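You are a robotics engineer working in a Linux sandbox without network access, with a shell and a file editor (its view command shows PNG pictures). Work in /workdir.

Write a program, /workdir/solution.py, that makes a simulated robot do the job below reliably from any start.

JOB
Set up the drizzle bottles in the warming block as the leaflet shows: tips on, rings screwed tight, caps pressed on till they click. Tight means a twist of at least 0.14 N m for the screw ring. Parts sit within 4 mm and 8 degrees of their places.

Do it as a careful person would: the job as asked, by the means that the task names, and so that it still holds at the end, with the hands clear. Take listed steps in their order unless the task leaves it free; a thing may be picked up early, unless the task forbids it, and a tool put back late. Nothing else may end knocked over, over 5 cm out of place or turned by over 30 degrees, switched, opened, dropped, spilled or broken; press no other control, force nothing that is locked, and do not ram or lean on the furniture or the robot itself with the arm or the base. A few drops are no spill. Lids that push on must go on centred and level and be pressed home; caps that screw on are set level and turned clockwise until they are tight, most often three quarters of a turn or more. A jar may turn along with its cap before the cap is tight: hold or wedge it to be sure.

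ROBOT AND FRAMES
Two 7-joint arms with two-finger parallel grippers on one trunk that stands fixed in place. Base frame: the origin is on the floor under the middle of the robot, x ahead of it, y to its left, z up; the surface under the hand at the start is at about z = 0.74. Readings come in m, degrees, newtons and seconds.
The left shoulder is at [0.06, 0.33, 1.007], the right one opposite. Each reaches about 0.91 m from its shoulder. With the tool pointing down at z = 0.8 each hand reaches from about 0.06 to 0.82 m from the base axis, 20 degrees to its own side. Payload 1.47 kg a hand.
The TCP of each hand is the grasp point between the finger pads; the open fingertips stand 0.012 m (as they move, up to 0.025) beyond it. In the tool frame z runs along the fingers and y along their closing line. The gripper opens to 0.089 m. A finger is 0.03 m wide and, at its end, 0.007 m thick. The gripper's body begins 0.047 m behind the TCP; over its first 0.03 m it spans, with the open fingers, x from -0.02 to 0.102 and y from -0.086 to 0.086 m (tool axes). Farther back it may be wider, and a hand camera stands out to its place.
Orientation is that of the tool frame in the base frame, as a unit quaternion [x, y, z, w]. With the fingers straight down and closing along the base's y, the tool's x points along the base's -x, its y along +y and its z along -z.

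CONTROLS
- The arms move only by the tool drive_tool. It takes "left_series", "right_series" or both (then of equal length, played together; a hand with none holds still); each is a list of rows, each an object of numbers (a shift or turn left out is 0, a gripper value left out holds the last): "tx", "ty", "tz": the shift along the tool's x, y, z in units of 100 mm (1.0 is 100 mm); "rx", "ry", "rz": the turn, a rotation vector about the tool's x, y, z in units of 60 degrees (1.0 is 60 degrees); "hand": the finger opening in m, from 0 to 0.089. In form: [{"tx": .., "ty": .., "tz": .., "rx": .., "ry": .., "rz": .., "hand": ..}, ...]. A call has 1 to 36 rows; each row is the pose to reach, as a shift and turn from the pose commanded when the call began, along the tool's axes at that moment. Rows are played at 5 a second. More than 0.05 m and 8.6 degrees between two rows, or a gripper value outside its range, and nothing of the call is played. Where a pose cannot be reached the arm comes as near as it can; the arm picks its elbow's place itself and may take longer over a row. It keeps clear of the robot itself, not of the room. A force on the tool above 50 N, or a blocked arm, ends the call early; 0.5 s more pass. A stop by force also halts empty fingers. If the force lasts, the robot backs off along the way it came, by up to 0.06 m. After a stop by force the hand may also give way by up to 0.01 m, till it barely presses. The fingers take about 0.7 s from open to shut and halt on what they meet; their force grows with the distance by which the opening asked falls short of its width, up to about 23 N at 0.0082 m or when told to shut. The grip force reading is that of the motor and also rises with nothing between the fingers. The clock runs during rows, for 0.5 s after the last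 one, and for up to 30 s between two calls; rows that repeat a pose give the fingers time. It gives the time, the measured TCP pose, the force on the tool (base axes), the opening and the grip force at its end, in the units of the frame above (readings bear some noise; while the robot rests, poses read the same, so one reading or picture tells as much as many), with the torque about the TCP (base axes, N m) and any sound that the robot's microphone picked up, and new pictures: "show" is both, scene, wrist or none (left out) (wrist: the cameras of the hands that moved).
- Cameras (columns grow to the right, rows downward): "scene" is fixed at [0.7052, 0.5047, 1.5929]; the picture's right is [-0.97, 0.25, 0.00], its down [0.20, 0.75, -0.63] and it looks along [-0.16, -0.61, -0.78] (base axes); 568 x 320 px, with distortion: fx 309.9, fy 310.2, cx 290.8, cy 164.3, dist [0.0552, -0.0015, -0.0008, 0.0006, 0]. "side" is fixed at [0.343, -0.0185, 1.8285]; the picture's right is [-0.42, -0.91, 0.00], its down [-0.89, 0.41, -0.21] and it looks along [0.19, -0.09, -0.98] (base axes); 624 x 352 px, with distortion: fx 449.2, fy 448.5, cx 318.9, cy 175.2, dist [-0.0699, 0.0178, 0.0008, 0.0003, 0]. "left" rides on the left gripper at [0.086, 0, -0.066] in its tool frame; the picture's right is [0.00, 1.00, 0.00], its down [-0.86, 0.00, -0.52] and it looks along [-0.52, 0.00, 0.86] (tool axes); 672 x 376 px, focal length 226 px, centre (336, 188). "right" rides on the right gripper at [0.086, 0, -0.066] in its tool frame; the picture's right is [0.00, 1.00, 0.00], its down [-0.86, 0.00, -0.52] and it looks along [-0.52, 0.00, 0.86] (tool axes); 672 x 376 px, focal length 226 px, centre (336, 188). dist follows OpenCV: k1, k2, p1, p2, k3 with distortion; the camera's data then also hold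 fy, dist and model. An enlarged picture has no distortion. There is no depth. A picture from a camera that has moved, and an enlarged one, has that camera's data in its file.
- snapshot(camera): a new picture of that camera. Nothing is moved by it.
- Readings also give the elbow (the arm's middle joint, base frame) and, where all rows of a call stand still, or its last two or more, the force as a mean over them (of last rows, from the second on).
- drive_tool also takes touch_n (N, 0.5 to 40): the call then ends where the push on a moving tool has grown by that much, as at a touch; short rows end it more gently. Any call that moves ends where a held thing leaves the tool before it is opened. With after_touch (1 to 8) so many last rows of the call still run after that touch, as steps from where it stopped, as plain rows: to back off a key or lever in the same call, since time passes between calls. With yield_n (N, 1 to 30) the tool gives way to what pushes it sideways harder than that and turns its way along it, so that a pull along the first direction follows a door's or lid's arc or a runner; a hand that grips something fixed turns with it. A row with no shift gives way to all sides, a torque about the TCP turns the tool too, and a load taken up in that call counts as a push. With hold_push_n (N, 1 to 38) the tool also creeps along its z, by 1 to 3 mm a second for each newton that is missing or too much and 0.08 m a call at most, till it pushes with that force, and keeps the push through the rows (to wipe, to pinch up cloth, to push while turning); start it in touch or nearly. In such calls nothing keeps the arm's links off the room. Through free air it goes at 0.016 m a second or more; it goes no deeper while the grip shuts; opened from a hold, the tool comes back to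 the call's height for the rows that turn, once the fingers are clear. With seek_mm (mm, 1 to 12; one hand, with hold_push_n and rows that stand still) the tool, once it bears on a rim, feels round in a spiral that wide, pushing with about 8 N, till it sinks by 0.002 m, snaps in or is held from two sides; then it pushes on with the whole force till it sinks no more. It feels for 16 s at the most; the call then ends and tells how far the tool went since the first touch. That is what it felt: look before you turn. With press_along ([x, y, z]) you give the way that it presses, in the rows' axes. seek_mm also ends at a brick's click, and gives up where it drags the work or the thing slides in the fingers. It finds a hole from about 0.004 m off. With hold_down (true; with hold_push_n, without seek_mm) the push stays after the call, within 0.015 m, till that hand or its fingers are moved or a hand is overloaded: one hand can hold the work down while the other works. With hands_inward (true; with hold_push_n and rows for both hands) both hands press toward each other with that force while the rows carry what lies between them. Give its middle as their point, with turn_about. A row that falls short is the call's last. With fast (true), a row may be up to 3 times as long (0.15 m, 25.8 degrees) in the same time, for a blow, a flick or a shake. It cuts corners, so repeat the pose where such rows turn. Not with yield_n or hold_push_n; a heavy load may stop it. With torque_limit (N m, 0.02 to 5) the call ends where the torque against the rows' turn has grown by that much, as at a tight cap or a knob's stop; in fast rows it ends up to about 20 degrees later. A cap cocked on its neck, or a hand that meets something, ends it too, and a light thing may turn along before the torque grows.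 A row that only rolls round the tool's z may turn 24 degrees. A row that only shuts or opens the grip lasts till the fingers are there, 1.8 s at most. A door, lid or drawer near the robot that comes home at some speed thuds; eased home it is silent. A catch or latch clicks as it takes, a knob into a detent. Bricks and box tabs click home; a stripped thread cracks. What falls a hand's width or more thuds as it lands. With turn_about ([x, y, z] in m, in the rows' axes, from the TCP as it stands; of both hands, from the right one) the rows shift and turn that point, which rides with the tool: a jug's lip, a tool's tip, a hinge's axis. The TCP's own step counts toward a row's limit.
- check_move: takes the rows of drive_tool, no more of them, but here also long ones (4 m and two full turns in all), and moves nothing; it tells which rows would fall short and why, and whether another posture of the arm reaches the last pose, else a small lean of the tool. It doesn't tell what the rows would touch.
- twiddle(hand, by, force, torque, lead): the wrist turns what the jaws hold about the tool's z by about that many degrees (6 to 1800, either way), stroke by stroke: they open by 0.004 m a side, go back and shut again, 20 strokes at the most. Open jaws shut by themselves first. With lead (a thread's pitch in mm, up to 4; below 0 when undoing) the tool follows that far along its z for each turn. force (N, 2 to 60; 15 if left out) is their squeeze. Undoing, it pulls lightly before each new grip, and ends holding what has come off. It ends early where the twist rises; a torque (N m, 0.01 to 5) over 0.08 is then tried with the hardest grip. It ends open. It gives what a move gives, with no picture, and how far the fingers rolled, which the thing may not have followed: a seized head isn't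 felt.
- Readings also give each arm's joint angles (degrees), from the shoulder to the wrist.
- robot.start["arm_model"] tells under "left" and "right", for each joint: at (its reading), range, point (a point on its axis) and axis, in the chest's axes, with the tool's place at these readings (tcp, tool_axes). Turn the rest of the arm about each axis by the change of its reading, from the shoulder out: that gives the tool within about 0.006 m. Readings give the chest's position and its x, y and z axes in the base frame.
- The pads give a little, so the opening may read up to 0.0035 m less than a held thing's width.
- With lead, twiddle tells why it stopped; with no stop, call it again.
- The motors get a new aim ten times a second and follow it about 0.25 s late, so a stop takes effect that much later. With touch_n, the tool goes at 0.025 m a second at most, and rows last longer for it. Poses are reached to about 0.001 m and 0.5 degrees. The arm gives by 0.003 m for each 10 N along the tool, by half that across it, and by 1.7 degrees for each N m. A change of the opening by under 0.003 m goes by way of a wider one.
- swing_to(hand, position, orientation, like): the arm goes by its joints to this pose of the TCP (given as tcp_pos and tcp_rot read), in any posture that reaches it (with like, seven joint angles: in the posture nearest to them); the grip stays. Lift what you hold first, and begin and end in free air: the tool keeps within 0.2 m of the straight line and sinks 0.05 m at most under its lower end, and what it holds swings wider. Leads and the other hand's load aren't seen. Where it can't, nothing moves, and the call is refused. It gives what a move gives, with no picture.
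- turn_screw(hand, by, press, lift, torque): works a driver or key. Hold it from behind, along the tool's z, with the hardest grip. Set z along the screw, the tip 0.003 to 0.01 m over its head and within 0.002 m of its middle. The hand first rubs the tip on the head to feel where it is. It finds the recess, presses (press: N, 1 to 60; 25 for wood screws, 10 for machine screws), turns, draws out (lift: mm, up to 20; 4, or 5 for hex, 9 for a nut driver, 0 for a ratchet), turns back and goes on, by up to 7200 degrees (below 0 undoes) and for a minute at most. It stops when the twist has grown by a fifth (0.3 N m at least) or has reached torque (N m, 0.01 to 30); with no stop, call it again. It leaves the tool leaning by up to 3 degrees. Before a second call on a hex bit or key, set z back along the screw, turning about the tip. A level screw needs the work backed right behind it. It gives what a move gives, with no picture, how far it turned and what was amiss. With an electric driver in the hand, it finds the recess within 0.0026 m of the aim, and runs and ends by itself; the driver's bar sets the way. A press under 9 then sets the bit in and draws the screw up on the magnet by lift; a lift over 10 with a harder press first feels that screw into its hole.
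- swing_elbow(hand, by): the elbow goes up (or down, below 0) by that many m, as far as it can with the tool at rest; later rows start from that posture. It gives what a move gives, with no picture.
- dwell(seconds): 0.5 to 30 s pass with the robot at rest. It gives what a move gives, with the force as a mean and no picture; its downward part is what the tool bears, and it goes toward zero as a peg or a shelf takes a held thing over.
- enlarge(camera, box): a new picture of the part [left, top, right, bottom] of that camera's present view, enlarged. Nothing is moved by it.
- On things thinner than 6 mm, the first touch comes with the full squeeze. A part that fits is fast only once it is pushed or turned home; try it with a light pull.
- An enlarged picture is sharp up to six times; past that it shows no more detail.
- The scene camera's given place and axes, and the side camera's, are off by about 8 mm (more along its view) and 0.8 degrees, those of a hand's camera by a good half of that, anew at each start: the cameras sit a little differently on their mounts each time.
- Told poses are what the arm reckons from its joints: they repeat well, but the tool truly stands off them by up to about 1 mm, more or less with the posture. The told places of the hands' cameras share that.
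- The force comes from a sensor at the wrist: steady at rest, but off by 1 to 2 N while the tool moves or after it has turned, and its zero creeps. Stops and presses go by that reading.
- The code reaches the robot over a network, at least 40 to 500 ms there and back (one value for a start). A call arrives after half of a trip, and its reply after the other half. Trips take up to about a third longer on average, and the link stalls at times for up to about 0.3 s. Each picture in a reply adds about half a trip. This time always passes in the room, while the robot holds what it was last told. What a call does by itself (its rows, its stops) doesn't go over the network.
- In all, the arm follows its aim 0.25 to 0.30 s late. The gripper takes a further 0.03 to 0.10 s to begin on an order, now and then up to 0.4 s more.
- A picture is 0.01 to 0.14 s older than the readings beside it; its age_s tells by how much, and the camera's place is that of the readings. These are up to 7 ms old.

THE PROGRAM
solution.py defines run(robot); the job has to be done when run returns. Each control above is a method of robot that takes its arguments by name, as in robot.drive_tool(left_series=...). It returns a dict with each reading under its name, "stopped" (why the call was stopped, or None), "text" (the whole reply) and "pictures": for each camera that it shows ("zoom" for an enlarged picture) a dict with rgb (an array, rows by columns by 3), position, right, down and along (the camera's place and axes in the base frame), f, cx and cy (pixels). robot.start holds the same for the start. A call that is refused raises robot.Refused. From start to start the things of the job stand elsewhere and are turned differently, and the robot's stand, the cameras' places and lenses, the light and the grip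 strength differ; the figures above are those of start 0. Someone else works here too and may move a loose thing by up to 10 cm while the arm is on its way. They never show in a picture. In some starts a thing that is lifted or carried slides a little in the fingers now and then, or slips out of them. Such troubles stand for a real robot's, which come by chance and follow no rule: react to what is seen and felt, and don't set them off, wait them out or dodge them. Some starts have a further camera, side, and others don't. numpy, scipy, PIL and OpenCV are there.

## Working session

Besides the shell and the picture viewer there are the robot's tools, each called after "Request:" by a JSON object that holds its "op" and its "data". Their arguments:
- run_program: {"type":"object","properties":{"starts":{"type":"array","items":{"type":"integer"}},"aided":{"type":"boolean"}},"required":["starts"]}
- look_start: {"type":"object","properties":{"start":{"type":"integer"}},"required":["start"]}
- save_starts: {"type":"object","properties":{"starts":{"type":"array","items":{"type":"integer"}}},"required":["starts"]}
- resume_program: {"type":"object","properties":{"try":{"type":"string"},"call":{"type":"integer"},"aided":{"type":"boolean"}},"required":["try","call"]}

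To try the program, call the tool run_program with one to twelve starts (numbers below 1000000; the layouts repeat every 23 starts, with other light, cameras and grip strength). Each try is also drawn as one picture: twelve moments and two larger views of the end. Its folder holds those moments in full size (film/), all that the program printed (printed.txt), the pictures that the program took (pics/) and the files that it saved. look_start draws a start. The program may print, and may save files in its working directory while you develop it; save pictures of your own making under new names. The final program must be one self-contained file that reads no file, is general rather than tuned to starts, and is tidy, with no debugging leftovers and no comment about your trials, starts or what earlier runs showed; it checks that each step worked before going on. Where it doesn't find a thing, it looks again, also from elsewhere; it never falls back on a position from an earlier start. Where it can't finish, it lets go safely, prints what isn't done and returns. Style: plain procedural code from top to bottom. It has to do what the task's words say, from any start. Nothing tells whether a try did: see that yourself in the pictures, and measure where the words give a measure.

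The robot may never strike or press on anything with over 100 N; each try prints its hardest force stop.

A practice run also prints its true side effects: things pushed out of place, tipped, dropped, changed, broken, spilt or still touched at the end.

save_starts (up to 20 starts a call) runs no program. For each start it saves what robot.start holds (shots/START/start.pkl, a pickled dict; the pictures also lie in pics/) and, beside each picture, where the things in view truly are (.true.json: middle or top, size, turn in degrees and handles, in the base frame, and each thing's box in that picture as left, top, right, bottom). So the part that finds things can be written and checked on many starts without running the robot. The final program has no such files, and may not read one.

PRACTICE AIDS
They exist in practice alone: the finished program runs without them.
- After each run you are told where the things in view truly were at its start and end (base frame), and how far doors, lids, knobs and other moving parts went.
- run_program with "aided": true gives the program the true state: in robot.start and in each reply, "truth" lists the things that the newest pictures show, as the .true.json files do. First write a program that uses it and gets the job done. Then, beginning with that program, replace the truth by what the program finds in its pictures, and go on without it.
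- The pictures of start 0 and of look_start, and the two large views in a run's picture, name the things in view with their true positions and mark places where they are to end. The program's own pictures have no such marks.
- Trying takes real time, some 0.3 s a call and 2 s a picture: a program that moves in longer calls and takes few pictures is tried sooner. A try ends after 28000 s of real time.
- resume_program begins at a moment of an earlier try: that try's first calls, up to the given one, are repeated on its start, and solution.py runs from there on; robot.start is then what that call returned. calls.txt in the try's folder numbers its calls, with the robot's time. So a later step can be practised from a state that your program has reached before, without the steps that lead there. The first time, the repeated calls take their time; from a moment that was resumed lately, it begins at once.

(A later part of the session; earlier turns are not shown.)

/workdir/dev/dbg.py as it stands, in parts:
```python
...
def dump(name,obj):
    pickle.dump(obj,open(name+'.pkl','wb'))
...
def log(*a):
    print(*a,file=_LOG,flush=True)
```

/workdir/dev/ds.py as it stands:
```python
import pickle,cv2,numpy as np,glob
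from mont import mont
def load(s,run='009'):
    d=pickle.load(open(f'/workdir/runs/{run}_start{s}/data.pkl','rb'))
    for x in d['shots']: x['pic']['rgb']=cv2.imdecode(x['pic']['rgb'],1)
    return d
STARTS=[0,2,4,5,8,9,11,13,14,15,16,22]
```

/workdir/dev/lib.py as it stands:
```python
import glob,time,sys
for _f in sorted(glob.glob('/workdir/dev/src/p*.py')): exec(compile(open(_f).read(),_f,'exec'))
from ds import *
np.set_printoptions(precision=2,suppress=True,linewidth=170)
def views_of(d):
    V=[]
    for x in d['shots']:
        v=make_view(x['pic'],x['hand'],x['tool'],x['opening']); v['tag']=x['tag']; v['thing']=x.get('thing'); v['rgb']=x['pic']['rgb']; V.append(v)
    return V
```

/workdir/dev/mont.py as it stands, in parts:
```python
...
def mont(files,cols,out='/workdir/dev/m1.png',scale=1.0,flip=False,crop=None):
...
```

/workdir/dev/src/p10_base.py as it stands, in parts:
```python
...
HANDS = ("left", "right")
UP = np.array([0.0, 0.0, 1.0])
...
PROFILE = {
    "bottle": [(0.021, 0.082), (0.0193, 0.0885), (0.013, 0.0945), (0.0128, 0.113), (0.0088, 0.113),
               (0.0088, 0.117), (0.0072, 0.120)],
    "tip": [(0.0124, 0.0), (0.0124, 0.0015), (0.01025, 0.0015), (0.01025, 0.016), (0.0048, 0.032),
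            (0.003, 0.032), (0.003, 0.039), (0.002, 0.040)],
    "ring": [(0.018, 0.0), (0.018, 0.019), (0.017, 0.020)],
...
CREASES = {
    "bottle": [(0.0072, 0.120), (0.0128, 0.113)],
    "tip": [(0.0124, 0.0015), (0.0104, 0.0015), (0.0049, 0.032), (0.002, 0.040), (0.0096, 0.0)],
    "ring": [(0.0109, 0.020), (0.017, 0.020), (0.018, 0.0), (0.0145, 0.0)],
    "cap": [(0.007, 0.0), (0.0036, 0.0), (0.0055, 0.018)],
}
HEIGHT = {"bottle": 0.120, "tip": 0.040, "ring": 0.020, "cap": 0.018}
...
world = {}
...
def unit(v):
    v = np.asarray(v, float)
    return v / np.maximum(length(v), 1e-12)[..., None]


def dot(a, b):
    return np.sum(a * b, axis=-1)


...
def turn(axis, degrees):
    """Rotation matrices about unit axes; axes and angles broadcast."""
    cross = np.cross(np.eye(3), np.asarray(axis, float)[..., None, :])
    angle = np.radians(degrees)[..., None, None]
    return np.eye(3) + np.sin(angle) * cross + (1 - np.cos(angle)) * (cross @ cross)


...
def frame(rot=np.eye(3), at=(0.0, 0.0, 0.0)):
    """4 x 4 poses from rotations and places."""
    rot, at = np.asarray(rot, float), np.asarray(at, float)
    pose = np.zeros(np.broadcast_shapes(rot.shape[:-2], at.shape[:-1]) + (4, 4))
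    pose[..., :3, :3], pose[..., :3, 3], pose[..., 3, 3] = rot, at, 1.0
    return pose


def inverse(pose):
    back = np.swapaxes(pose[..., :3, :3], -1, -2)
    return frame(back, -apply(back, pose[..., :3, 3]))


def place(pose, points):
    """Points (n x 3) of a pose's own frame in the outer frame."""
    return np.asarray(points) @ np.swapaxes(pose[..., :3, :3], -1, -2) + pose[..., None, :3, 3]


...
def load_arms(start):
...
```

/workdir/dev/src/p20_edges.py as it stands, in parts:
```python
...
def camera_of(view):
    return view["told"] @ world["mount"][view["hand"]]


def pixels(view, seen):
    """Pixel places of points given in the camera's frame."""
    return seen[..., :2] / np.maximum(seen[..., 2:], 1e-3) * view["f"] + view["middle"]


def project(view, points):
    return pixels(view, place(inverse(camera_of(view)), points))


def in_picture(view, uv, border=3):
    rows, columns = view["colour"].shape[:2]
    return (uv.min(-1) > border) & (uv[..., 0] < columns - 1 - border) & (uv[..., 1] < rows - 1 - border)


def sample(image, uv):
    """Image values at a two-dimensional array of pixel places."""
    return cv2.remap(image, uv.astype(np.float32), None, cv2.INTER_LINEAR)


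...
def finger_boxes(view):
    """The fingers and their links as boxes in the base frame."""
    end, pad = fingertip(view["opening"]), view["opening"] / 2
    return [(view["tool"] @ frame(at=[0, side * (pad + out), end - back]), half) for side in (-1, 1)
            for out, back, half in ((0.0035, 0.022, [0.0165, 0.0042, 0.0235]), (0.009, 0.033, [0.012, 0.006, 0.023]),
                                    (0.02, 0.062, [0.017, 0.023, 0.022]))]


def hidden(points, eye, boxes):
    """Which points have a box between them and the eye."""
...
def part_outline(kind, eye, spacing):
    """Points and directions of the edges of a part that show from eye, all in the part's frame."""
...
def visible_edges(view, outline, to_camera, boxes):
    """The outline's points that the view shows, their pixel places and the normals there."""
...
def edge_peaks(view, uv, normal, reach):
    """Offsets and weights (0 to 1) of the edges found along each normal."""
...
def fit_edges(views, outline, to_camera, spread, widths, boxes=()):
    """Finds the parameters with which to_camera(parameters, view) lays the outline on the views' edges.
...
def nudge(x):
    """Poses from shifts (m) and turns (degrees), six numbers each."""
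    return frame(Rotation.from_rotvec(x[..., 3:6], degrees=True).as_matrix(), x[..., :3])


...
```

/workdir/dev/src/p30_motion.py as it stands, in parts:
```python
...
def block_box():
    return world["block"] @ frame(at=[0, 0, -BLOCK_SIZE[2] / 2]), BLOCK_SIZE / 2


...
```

View /workdir/dev/m1.png

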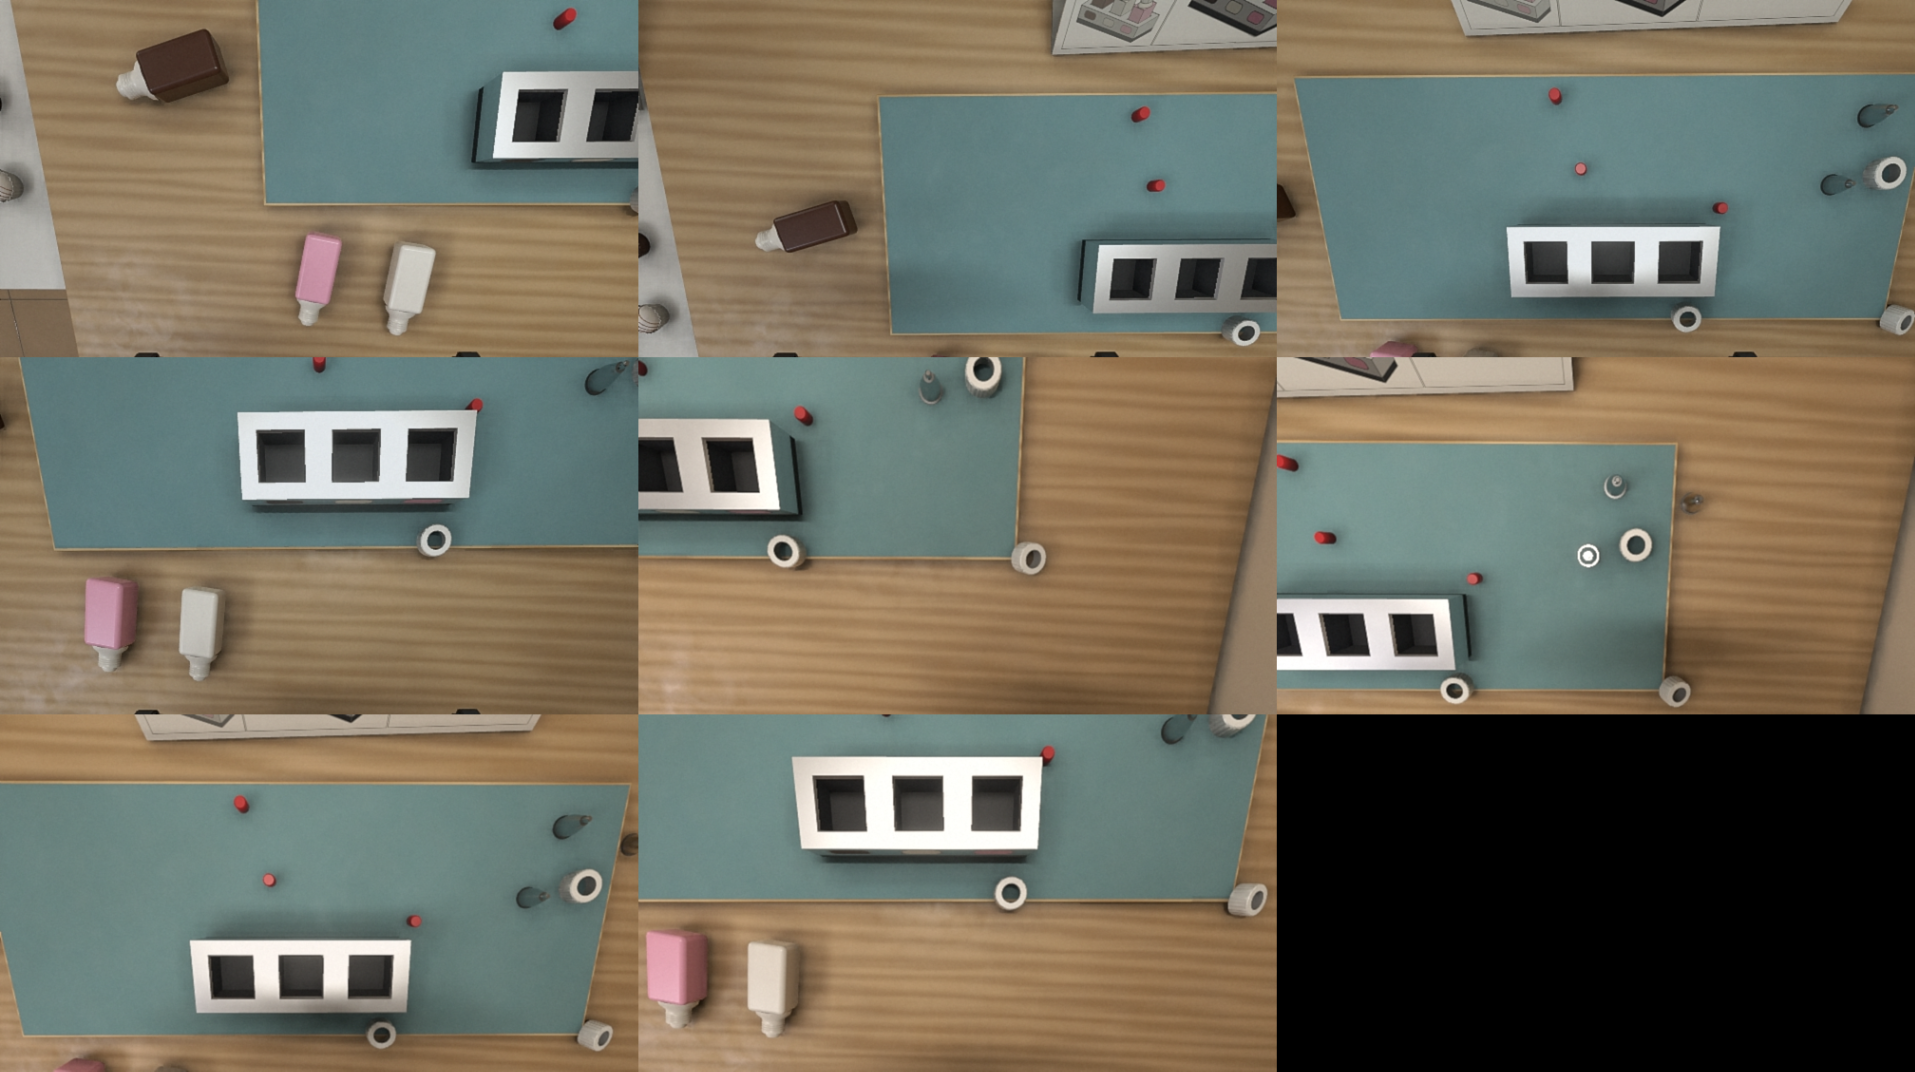

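```bash
cd /workdir/dev; cat >> lib.py <<'E'
import os
def setup(s):
    """views + calibration (cached)"""
    d=load(s); V=views_of(d); f=f'/workdir/dev/cache_{s}.pkl'
    b=np.array([t for t in d['truth'] if t['name']=='warming block'][0]['centre'])+[0,0,.028]
    world['mount']={h:frame() for h in HANDS}; world['parts']=[]; world['held']={}
    if os.path.exists(f): world['mount']=pickle.load(open(f,'rb'))
    else:
        for h in HANDS:
            vs=[v for v in V if v['hand']==h and v['tag']!='close']
            vs=[v for v in vs if v['tag']=='cal']+vs[2:4]
            x,share,_=fit_edges(vs,block_outline,lambda x,v: inverse(v['told']@nudge(x))@frame(at=b),[0.005,0.005,0.008]+[0.6]*3,[0.008,0.006,0.004,0.002,0.001,0.0005,0.0005])
            world['mount'][h]=nudge(x)
        pickle.dump(world['mount'],open(f,'wb'))
    world['block']=frame(at=b)
    load_arms(d['start'])
    return d,V
KIND={'drizzle bottle':'bottle','piping tip':'tip','screw ring':'ring','tip cap':'cap'}
def draw(v,kind,pose,img=None,col=(0,255,0),z=1):
    img=cv2.resize(np.ascontiguousarray(v['rgb'][...,::-1]),None,fx=z,fy=z,interpolation=cv2.INTER_CUBIC) if img is None else img
    p,uv,n,_=visible_edges(v,lambda e,s:part_outline(kind,e,s),inverse(camera_of(v))@pose,[])
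    for a in uv: cv2.circle(img,tuple(np.round(((a+0.5)*z-0.5)*16).astype(int)),10,col,-1,cv2.LINE_AA,4)
    return img
E
cat > t6.py <<'E'
from lib import *
ims=[]
for s in [0,5,8]:
    d,V=setup(s)
    for v in V:
        t=v['thing']
        if t is None or t['tilt']>5: continue
        k=KIND[t['name']]
        P=frame(turn(UP,t['yaw']),np.array(t['centre'])-UP*HEIGHT[k]/2)
        t0=time.time()
        x,sh,_=fit_edges([v],lambda e,s:part_outline(k,e,s),lambda x,v:inverse(camera_of(v))@P@nudge(x),[.003,.003,.003,1,1,3],[.003,.002,.001,.0005,.0003,.0002])
        print(s,k,x[:3]*1e3,x[3:],round(sh,2),round(time.time()-t0,2))
        ims.append(draw(v,k,P@nudge(x))[:,148:524])
mont(ims[:28],7,scale=0.72)
E
python t6.py
```

```text
0 bottle [ 0.94  0.49 -2.57] [-0.02 -0.03  0.99] 0.64 0.02
0 bottle [-1.07 -0.59 -1.15] [-0.25  0.22  1.03] 0.66 0.02
0 tip [-1.01 -0.48  3.79] [ 0.39 -0.96 -0.  ] 0.64 0.01
0 bottle [ 0.88 -0.7  -0.73] [ 0.08 -0.36 -0.47] 0.86 0.02
0 tip [0.07 1.1  3.25] [-0.34  0.51 -0.01] 0.71 0.02
0 tip [-0.17 -1.53  3.36] [ 0.42 -0.07 -0.01] 0.64 0.01
0 cap [ 1.91  0.37 -2.24] [ 0.11  0.54 -0.  ] 0.85 0.01
0 ring [0.14 0.64 0.9 ] [-0.57 -0.39 -0.  ] 0.66 0.02
0 cap [-1.41 -1.63 -2.38] [ 0.15 -0.48 -0.  ] 0.82 0.01
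0 cap [-0.62  0.65 -3.04] [-0.01 -0.56  0.  ] 0.82 0.01
5 bottle [ 1.19 -0.31 -0.48] [-0.53 -0.93 -0.27] 0.81 0.02
5 bottle [-1.09  1.09 -1.46] [ 0.35  0.11 -1.18] 0.76 0.02
5 bottle [-0.01  1.26 -1.67] [ 0.09 -0.29 -0.9 ] 0.65 0.02
5 ring [1.06 0.01 0.11] [ 0.57 -0.49 -0.01] 0.77 0.01
5 tip [-0.53 -0.44  4.66] [ 0.15 -0.08 -0.01] 0.79 0.01
5 tip [ 0.58 -0.25  2.66] [-0.11 -0.33 -0.  ] 0.56 0.01
5 tip [-0.97 -0.3   1.41] [-0.1   0.15 -0.  ] 0.64 0.01
5 cap [-0.91 -0.2  -0.06] [-1.68  2.24 -0.08] 0.79 0.01
5 ring [ 1.35 -0.73 -0.27] [-0.37 -0.89 -0.01] 0.7 0.01
5 ring [-1.04  0.61 -0.46] [-0.48 -0.77 -0.01] 0.63 0.01
5 cap [ 0.81  0.44 -4.83] [0.18 0.37 0.01] 0.75 0.01
8 bottle [-1.61  0.04 -1.37] [-0.17 -0.19  2.05] 0.58 0.02
8 bottle [-0.73 -0.16 -1.54] [-0.41  0.16 -0.39] 0.81 0.02
8 bottle [-0.74  1.01 -1.55] [-0.05  0.28  0.09] 0.77 0.02
8 cap [-2.71 -0.45 -4.3 ] [ 0.13 -0.29  0.01] 0.78 0.01
8 tip [0.77 0.57 1.89] [-0.33  0.31 -0.01] 0.68 0.01
8 tip [-0.83 -0.26  1.63] [ 0.18 -0.42 -0.  ] 0.62 0.01
8 ring [-0.47  0.77 -0.48] [ 0.51 -0.07 -0.  ] 0.7 0.01
8 ring [-0.22 -0.29 -0.56] [-0.16 -0.48  0.01] 0.77 0.01
8 cap [ 1.32 -0.23 -4.03] [0.2  0.05 0.  ] 0.81 0.01
8 ring [ 0.33 -0.81 -0.35] [-0.58  0.42 -0.01] 0.75 0.01
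```

View /workdir/dev/m1.png

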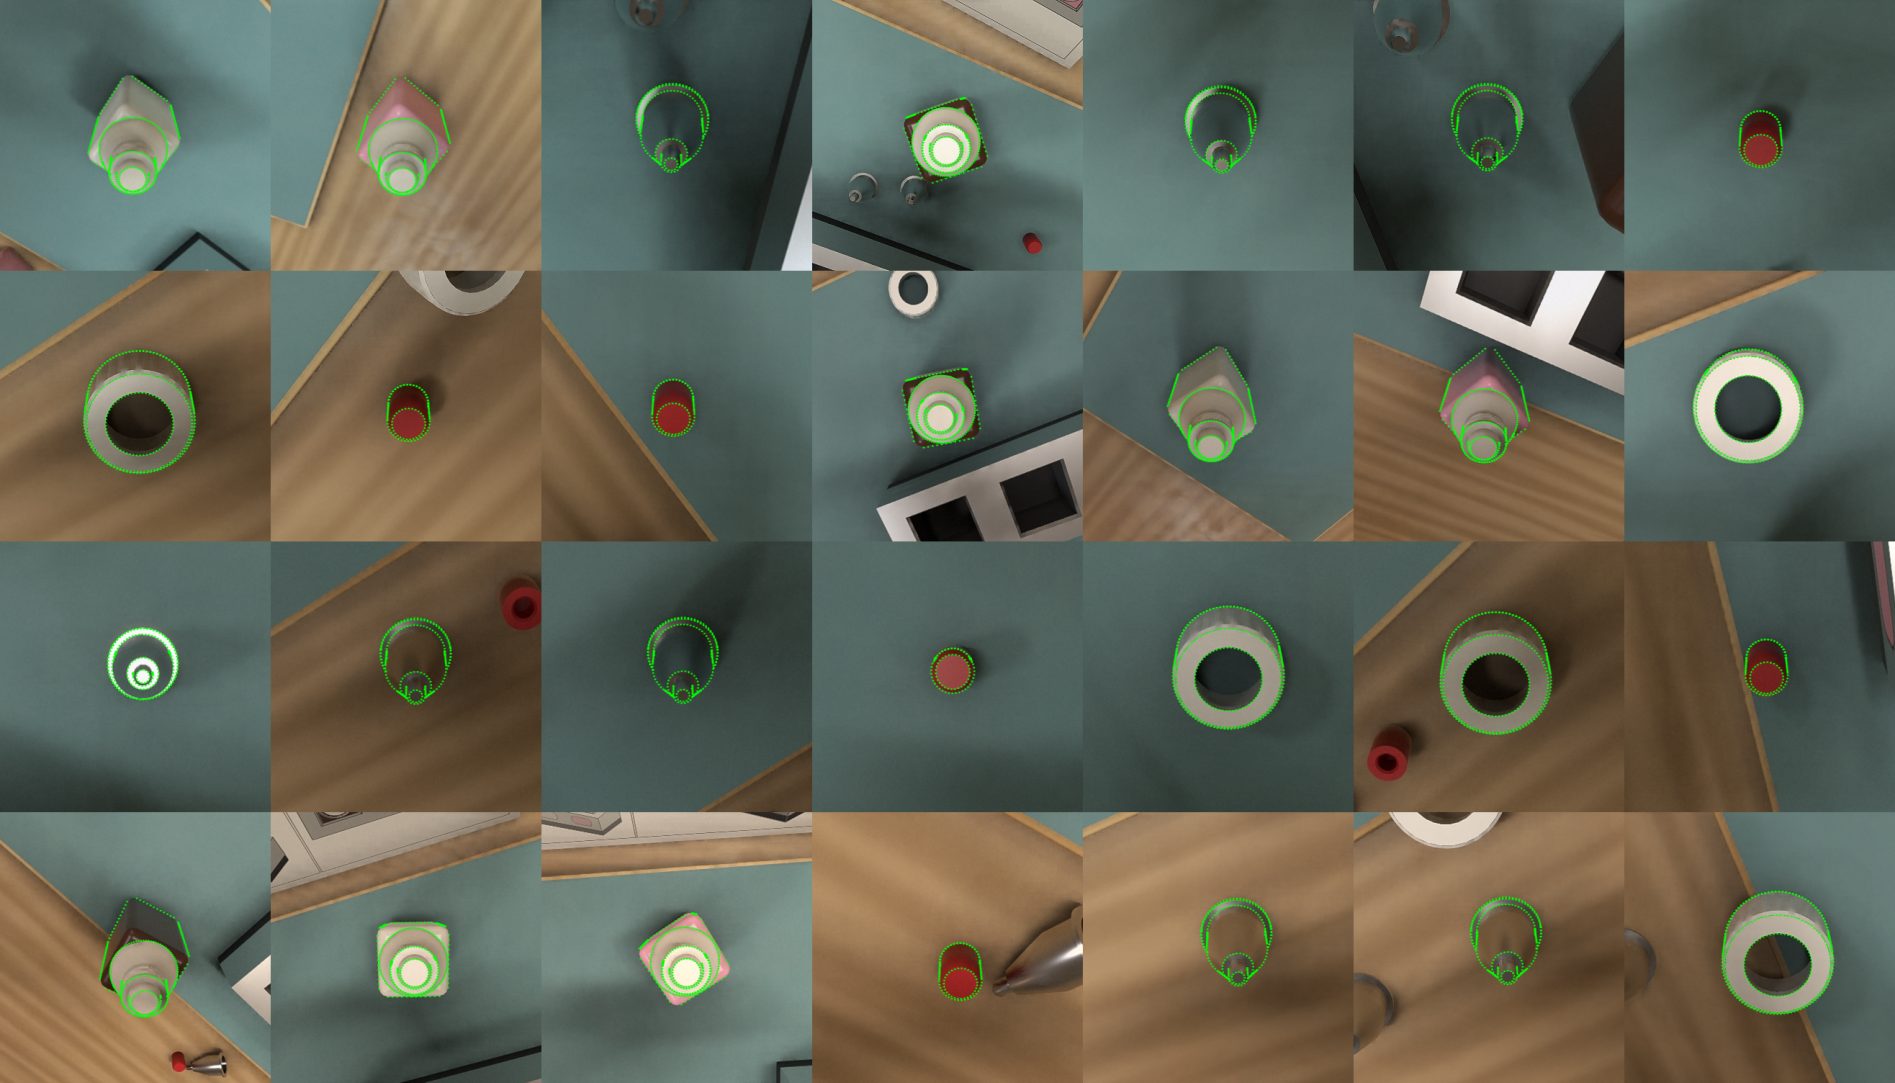

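```bash
cd /workdir/dev; cat > t7.py <<'E'
from lib import *
import collections
R=collections.defaultdict(list); Z=collections.defaultdict(list)
for s in STARTS:
    d,V=setup(s)
    for v in V:
        t=v['thing']
        if t is None or t['tilt']>5: continue
        k=KIND[t['name']]
        P=frame(turn(UP,t['yaw']),np.array(t['centre'])-UP*HEIGHT[k]/2)
        ol=lambda e,s:part_outline(k,e,s)
        x,sh,_=fit_edges([v],ol,lambda x,v:inverse(camera_of(v))@P@nudge(x),[.003,.003,.01,.01,.01,3],[.003,.002,.001,.0005,.0003,.0002])
        Z[k].append(x[2])
        x,sh,_=fit_edges([v],ol,lambda x,v:inverse(camera_of(v))@P@nudge(x),[.003,.003,.00001,.01,.01,3],[.003,.002,.001,.0005,.0003,.0002])
        M=inverse(camera_of(v))@P@nudge(x)
        p,uv,n,_=visible_edges(v,ol,M,[])
        rad=unit(p*[1,1,0]); sl=dot(pixels(v,place(M,p+rad*1e-4))-uv,n)*10   # px per mm
        off,w=edge_peaks(v,uv,n,4)
        b=(w*np.exp(-0.5*(off/3)**2)).argmax(1); i=np.arange(len(p))
        for pp,o,ww,q in zip(p,off[i,b],w[i,b],sl):
            r=np.hypot(*pp[:2]); key=(k,round(r*1e3,2),round(pp[2]*1e3,2))
            if not any(abs(r-a)<1e-6 and abs(pp[2]-c)<1e-6 for a,c in PROFILE[k]+CREASES[k]): key=(k,'wall',round(pp[2]*100)*10) if not (k=='bottle' and pp[2]<0.082) else (k,'body',round(pp[2]*50)*20)
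            R[key].append((o/q,ww))
for key in sorted(R,key=str):
    a=np.array(R[key]); g=a[a[:,1]>0.4,0]
    if len(g)>5: print(key,len(a),'found',round(len(g)/len(a),2),'resid',np.percentile(g,[25,50,75]))
for k in Z: print(k,np.mean(Z[k])*1e3,np.std(Z[k])*1e3)
E
python t7.py
```

```text
('bottle', 'body', 0) 660 found 0.98 resid [-0.66 -0.31  0.15]
('bottle', 'body', 20) 396 found 0.98 resid [-0.7  -0.42 -0.11]
('bottle', 'body', 40) 406 found 0.99 resid [-0.64 -0.37 -0.16]
('bottle', 'body', 60) 356 found 0.99 resid [-0.65 -0.46 -0.29]
('bottle', 'body', 80) 833 found 0.98 resid [-0.6  -0.24  0.02]
('bottle', 'wall', 100) 406 found 0.8 resid [-0.25 -0.09  0.01]
('bottle', 'wall', 110) 396 found 0.9 resid [-0.25 -0.04  0.03]
('bottle', 'wall', 120) 224 found 0.97 resid [-0.26 -0.01  0.14]
('bottle', 'wall', 80) 72 found 0.97 resid [0.11 0.24 0.47]
('bottle', 'wall', 90) 108 found 0.99 resid [0.02 0.16 0.34]
('bottle', np.float64(12.8), np.float64(113.0)) 2546 found 0.98 resid [-0.09 -0.03  0.05]
('bottle', np.float64(13.0), np.float64(94.5)) 98 found 0.76 resid [-0.11  0.01  0.16]
('bottle', np.float64(19.3), np.float64(88.5)) 201 found 0.8 resid [-0.24 -0.08  0.11]
('bottle', np.float64(21.0), np.float64(82.0)) 1977 found 0.99 resid [-0.27 -0.06  0.11]
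('bottle', np.float64(7.2), np.float64(120.0)) 1025 found 0.98 resid [-0.28 -0.13  0.  ]
('bottle', np.float64(8.8), np.float64(113.0)) 103 found 0.95 resid [0.06 0.14 0.27]
('bottle', np.float64(8.8), np.float64(117.0)) 534 found 0.97 resid [-0.22 -0.05  0.02]
('cap', 'wall', 0) 264 found 1.0 resid [-0.36 -0.22 -0.03]
('cap', 'wall', 10) 594 found 1.0 resid [-0.17 -0.08 -0.03]
('cap', 'wall', 20) 66 found 1.0 resid [-0.1  -0.05 -0.01]
('cap', np.float64(5.5), np.float64(18.0)) 1023 found 0.99 resid [-0.01  0.05  0.24]
('cap', np.float64(7.0), np.float64(0.0)) 1301 found 1.0 resid [-0.1  -0.04 -0.01]
('cap', np.float64(7.0), np.float64(16.0)) 685 found 1.0 resid [-0.27 -0.17 -0.09]
('ring', 'wall', 0) 232 found 1.0 resid [0.16 0.28 0.39]
('ring', 'wall', 10) 522 found 1.0 resid [0.1  0.26 0.37]
('ring', 'wall', 20) 174 found 0.98 resid [0.13 0.21 0.29]
('ring', np.float64(10.9), np.float64(20.0)) 1740 found 0.97 resid [-0.08 -0.04 -0.  ]
('ring', np.float64(17.0), np.float64(20.0)) 2668 found 0.97 resid [-0.23 -0.16 -0.01]
('ring', np.float64(18.0), np.float64(0.0)) 2313 found 0.96 resid [-0.03  0.02  0.14]
('ring', np.float64(18.0), np.float64(19.0)) 1727 found 0.99 resid [-0.01  0.05  0.11]
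('tip', 'wall', 0) 310 found 0.99 resid [0.06 0.16 0.26]
('tip', 'wall', 10) 558 found 1.0 resid [0.09 0.19 0.25]
('tip', 'wall', 20) 478 found 0.91 resid [-0.22 -0.07  0.08]
('tip', 'wall', 30) 556 found 0.96 resid [-0.06  0.06  0.21]
('tip', 'wall', 40) 192 found 0.95 resid [-0.13 -0.02  0.05]
('tip', np.float64(10.25), np.float64(1.5)) 123 found 0.99 resid [0.05 0.22 0.33]
('tip', np.float64(10.25), np.float64(16.0)) 685 found 0.85 resid [-0.3  -0.04  0.07]
('tip', np.float64(10.4), np.float64(1.5)) 968 found 0.95 resid [-0.16 -0.03  0.07]
('tip', np.float64(12.4), np.float64(0.0)) 909 found 1.0 resid [-0.25 -0.05  0.1 ]
('tip', np.float64(12.4), np.float64(1.5)) 2175 found 0.96 resid [0.07 0.18 0.27]
('tip', np.float64(2.0), np.float64(40.0)) 416 found 0.94 resid [-0.14  0.    0.17]
('tip', np.float64(3.0), np.float64(32.0)) 74 found 0.89 resid [-0.08 -0.01  0.12]
('tip', np.float64(3.0), np.float64(39.0)) 301 found 0.96 resid [-0.43 -0.17  0.  ]
('tip', np.float64(4.8), np.float64(32.0)) 21 found 0.81 resid [0.17 0.33 0.73]
('tip', np.float64(4.9), np.float64(32.0)) 761 found 0.93 resid [0.02 0.1  0.2 ]
bottle -1.5423415680971677 0.7040254363300542
tip 1.3208406657630787 4.286600538579672
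cap -2.9968105216662493 1.1741488299981686
ring -0.5106318992505117 2.1754309281752993
```

```bash
cd /workdir/dev; cat > t8.py <<'E'
from lib import *
def busy_map(views, height, grid):
    maps=[]
    for view in views:
        if 'busy' not in view:
            t=view['tensor']/(1+view['tensor'][...,:1]+view['tensor'][...,2:])
            t=cv2.GaussianBlur(t,(0,0),0.006*view['f']/0.45)
            view['busy']=(t[...,0]+t[...,2])/2-np.hypot((t[...,0]-t[...,2])/2,t[...,1])
        pts=(grid+UP*height).reshape(-1,3)
        uv=project(view,pts).reshape(*grid.shape[:2],2)
        ok=in_picture(view,uv,6)&~hidden(pts,camera_of(view)[:3,3],[block_box()]+finger_boxes(view)).reshape(grid.shape[:2])
        maps.append(np.where(ok,sample(view['busy'],uv),np.nan))
    m=np.array(maps); n=np.isfinite(m).sum(0)
    return np.exp(np.nansum(np.log(np.maximum(m,0)+0.004),0)/np.maximum(n,1))*(n>0)
ims=[]
for s in [0,9,14,16,5,11]:
    d,V=setup(s); vs=[v for v in V if v['tag']=='survey']
    b=world['block'][:3,3]
    grid=np.stack(np.meshgrid(np.arange(0.28,b[0]+0.225,0.004),b[1]+np.arange(-0.6,0.6,0.004),[0.0],indexing='ij'),-1)[:,:,0]
    m=busy_map(vs,0.76,grid)
    im=cv2.cvtColor(np.clip(np.sqrt(m/0.2)*255,0,255).astype(np.uint8),8); im=cv2.resize(im,None,fx=3,fy=3)
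    for t in d['truth']:
        if t['name'] in KIND:
            i=(np.array(t['centre'])-grid[0,0])/0.004
            cv2.circle(im,(int(i[1]*3+1),int(i[0]*3+1)),14,{'bottle':(255,0,0),'tip':(0,255,0),'ring':(0,255,255),'cap':(0,0,255)}[KIND[t['name']]],1)
    ims.append(im[::-1,::-1])
mont(ims,2)
E
python t8.py
```

```text
(no output)
```

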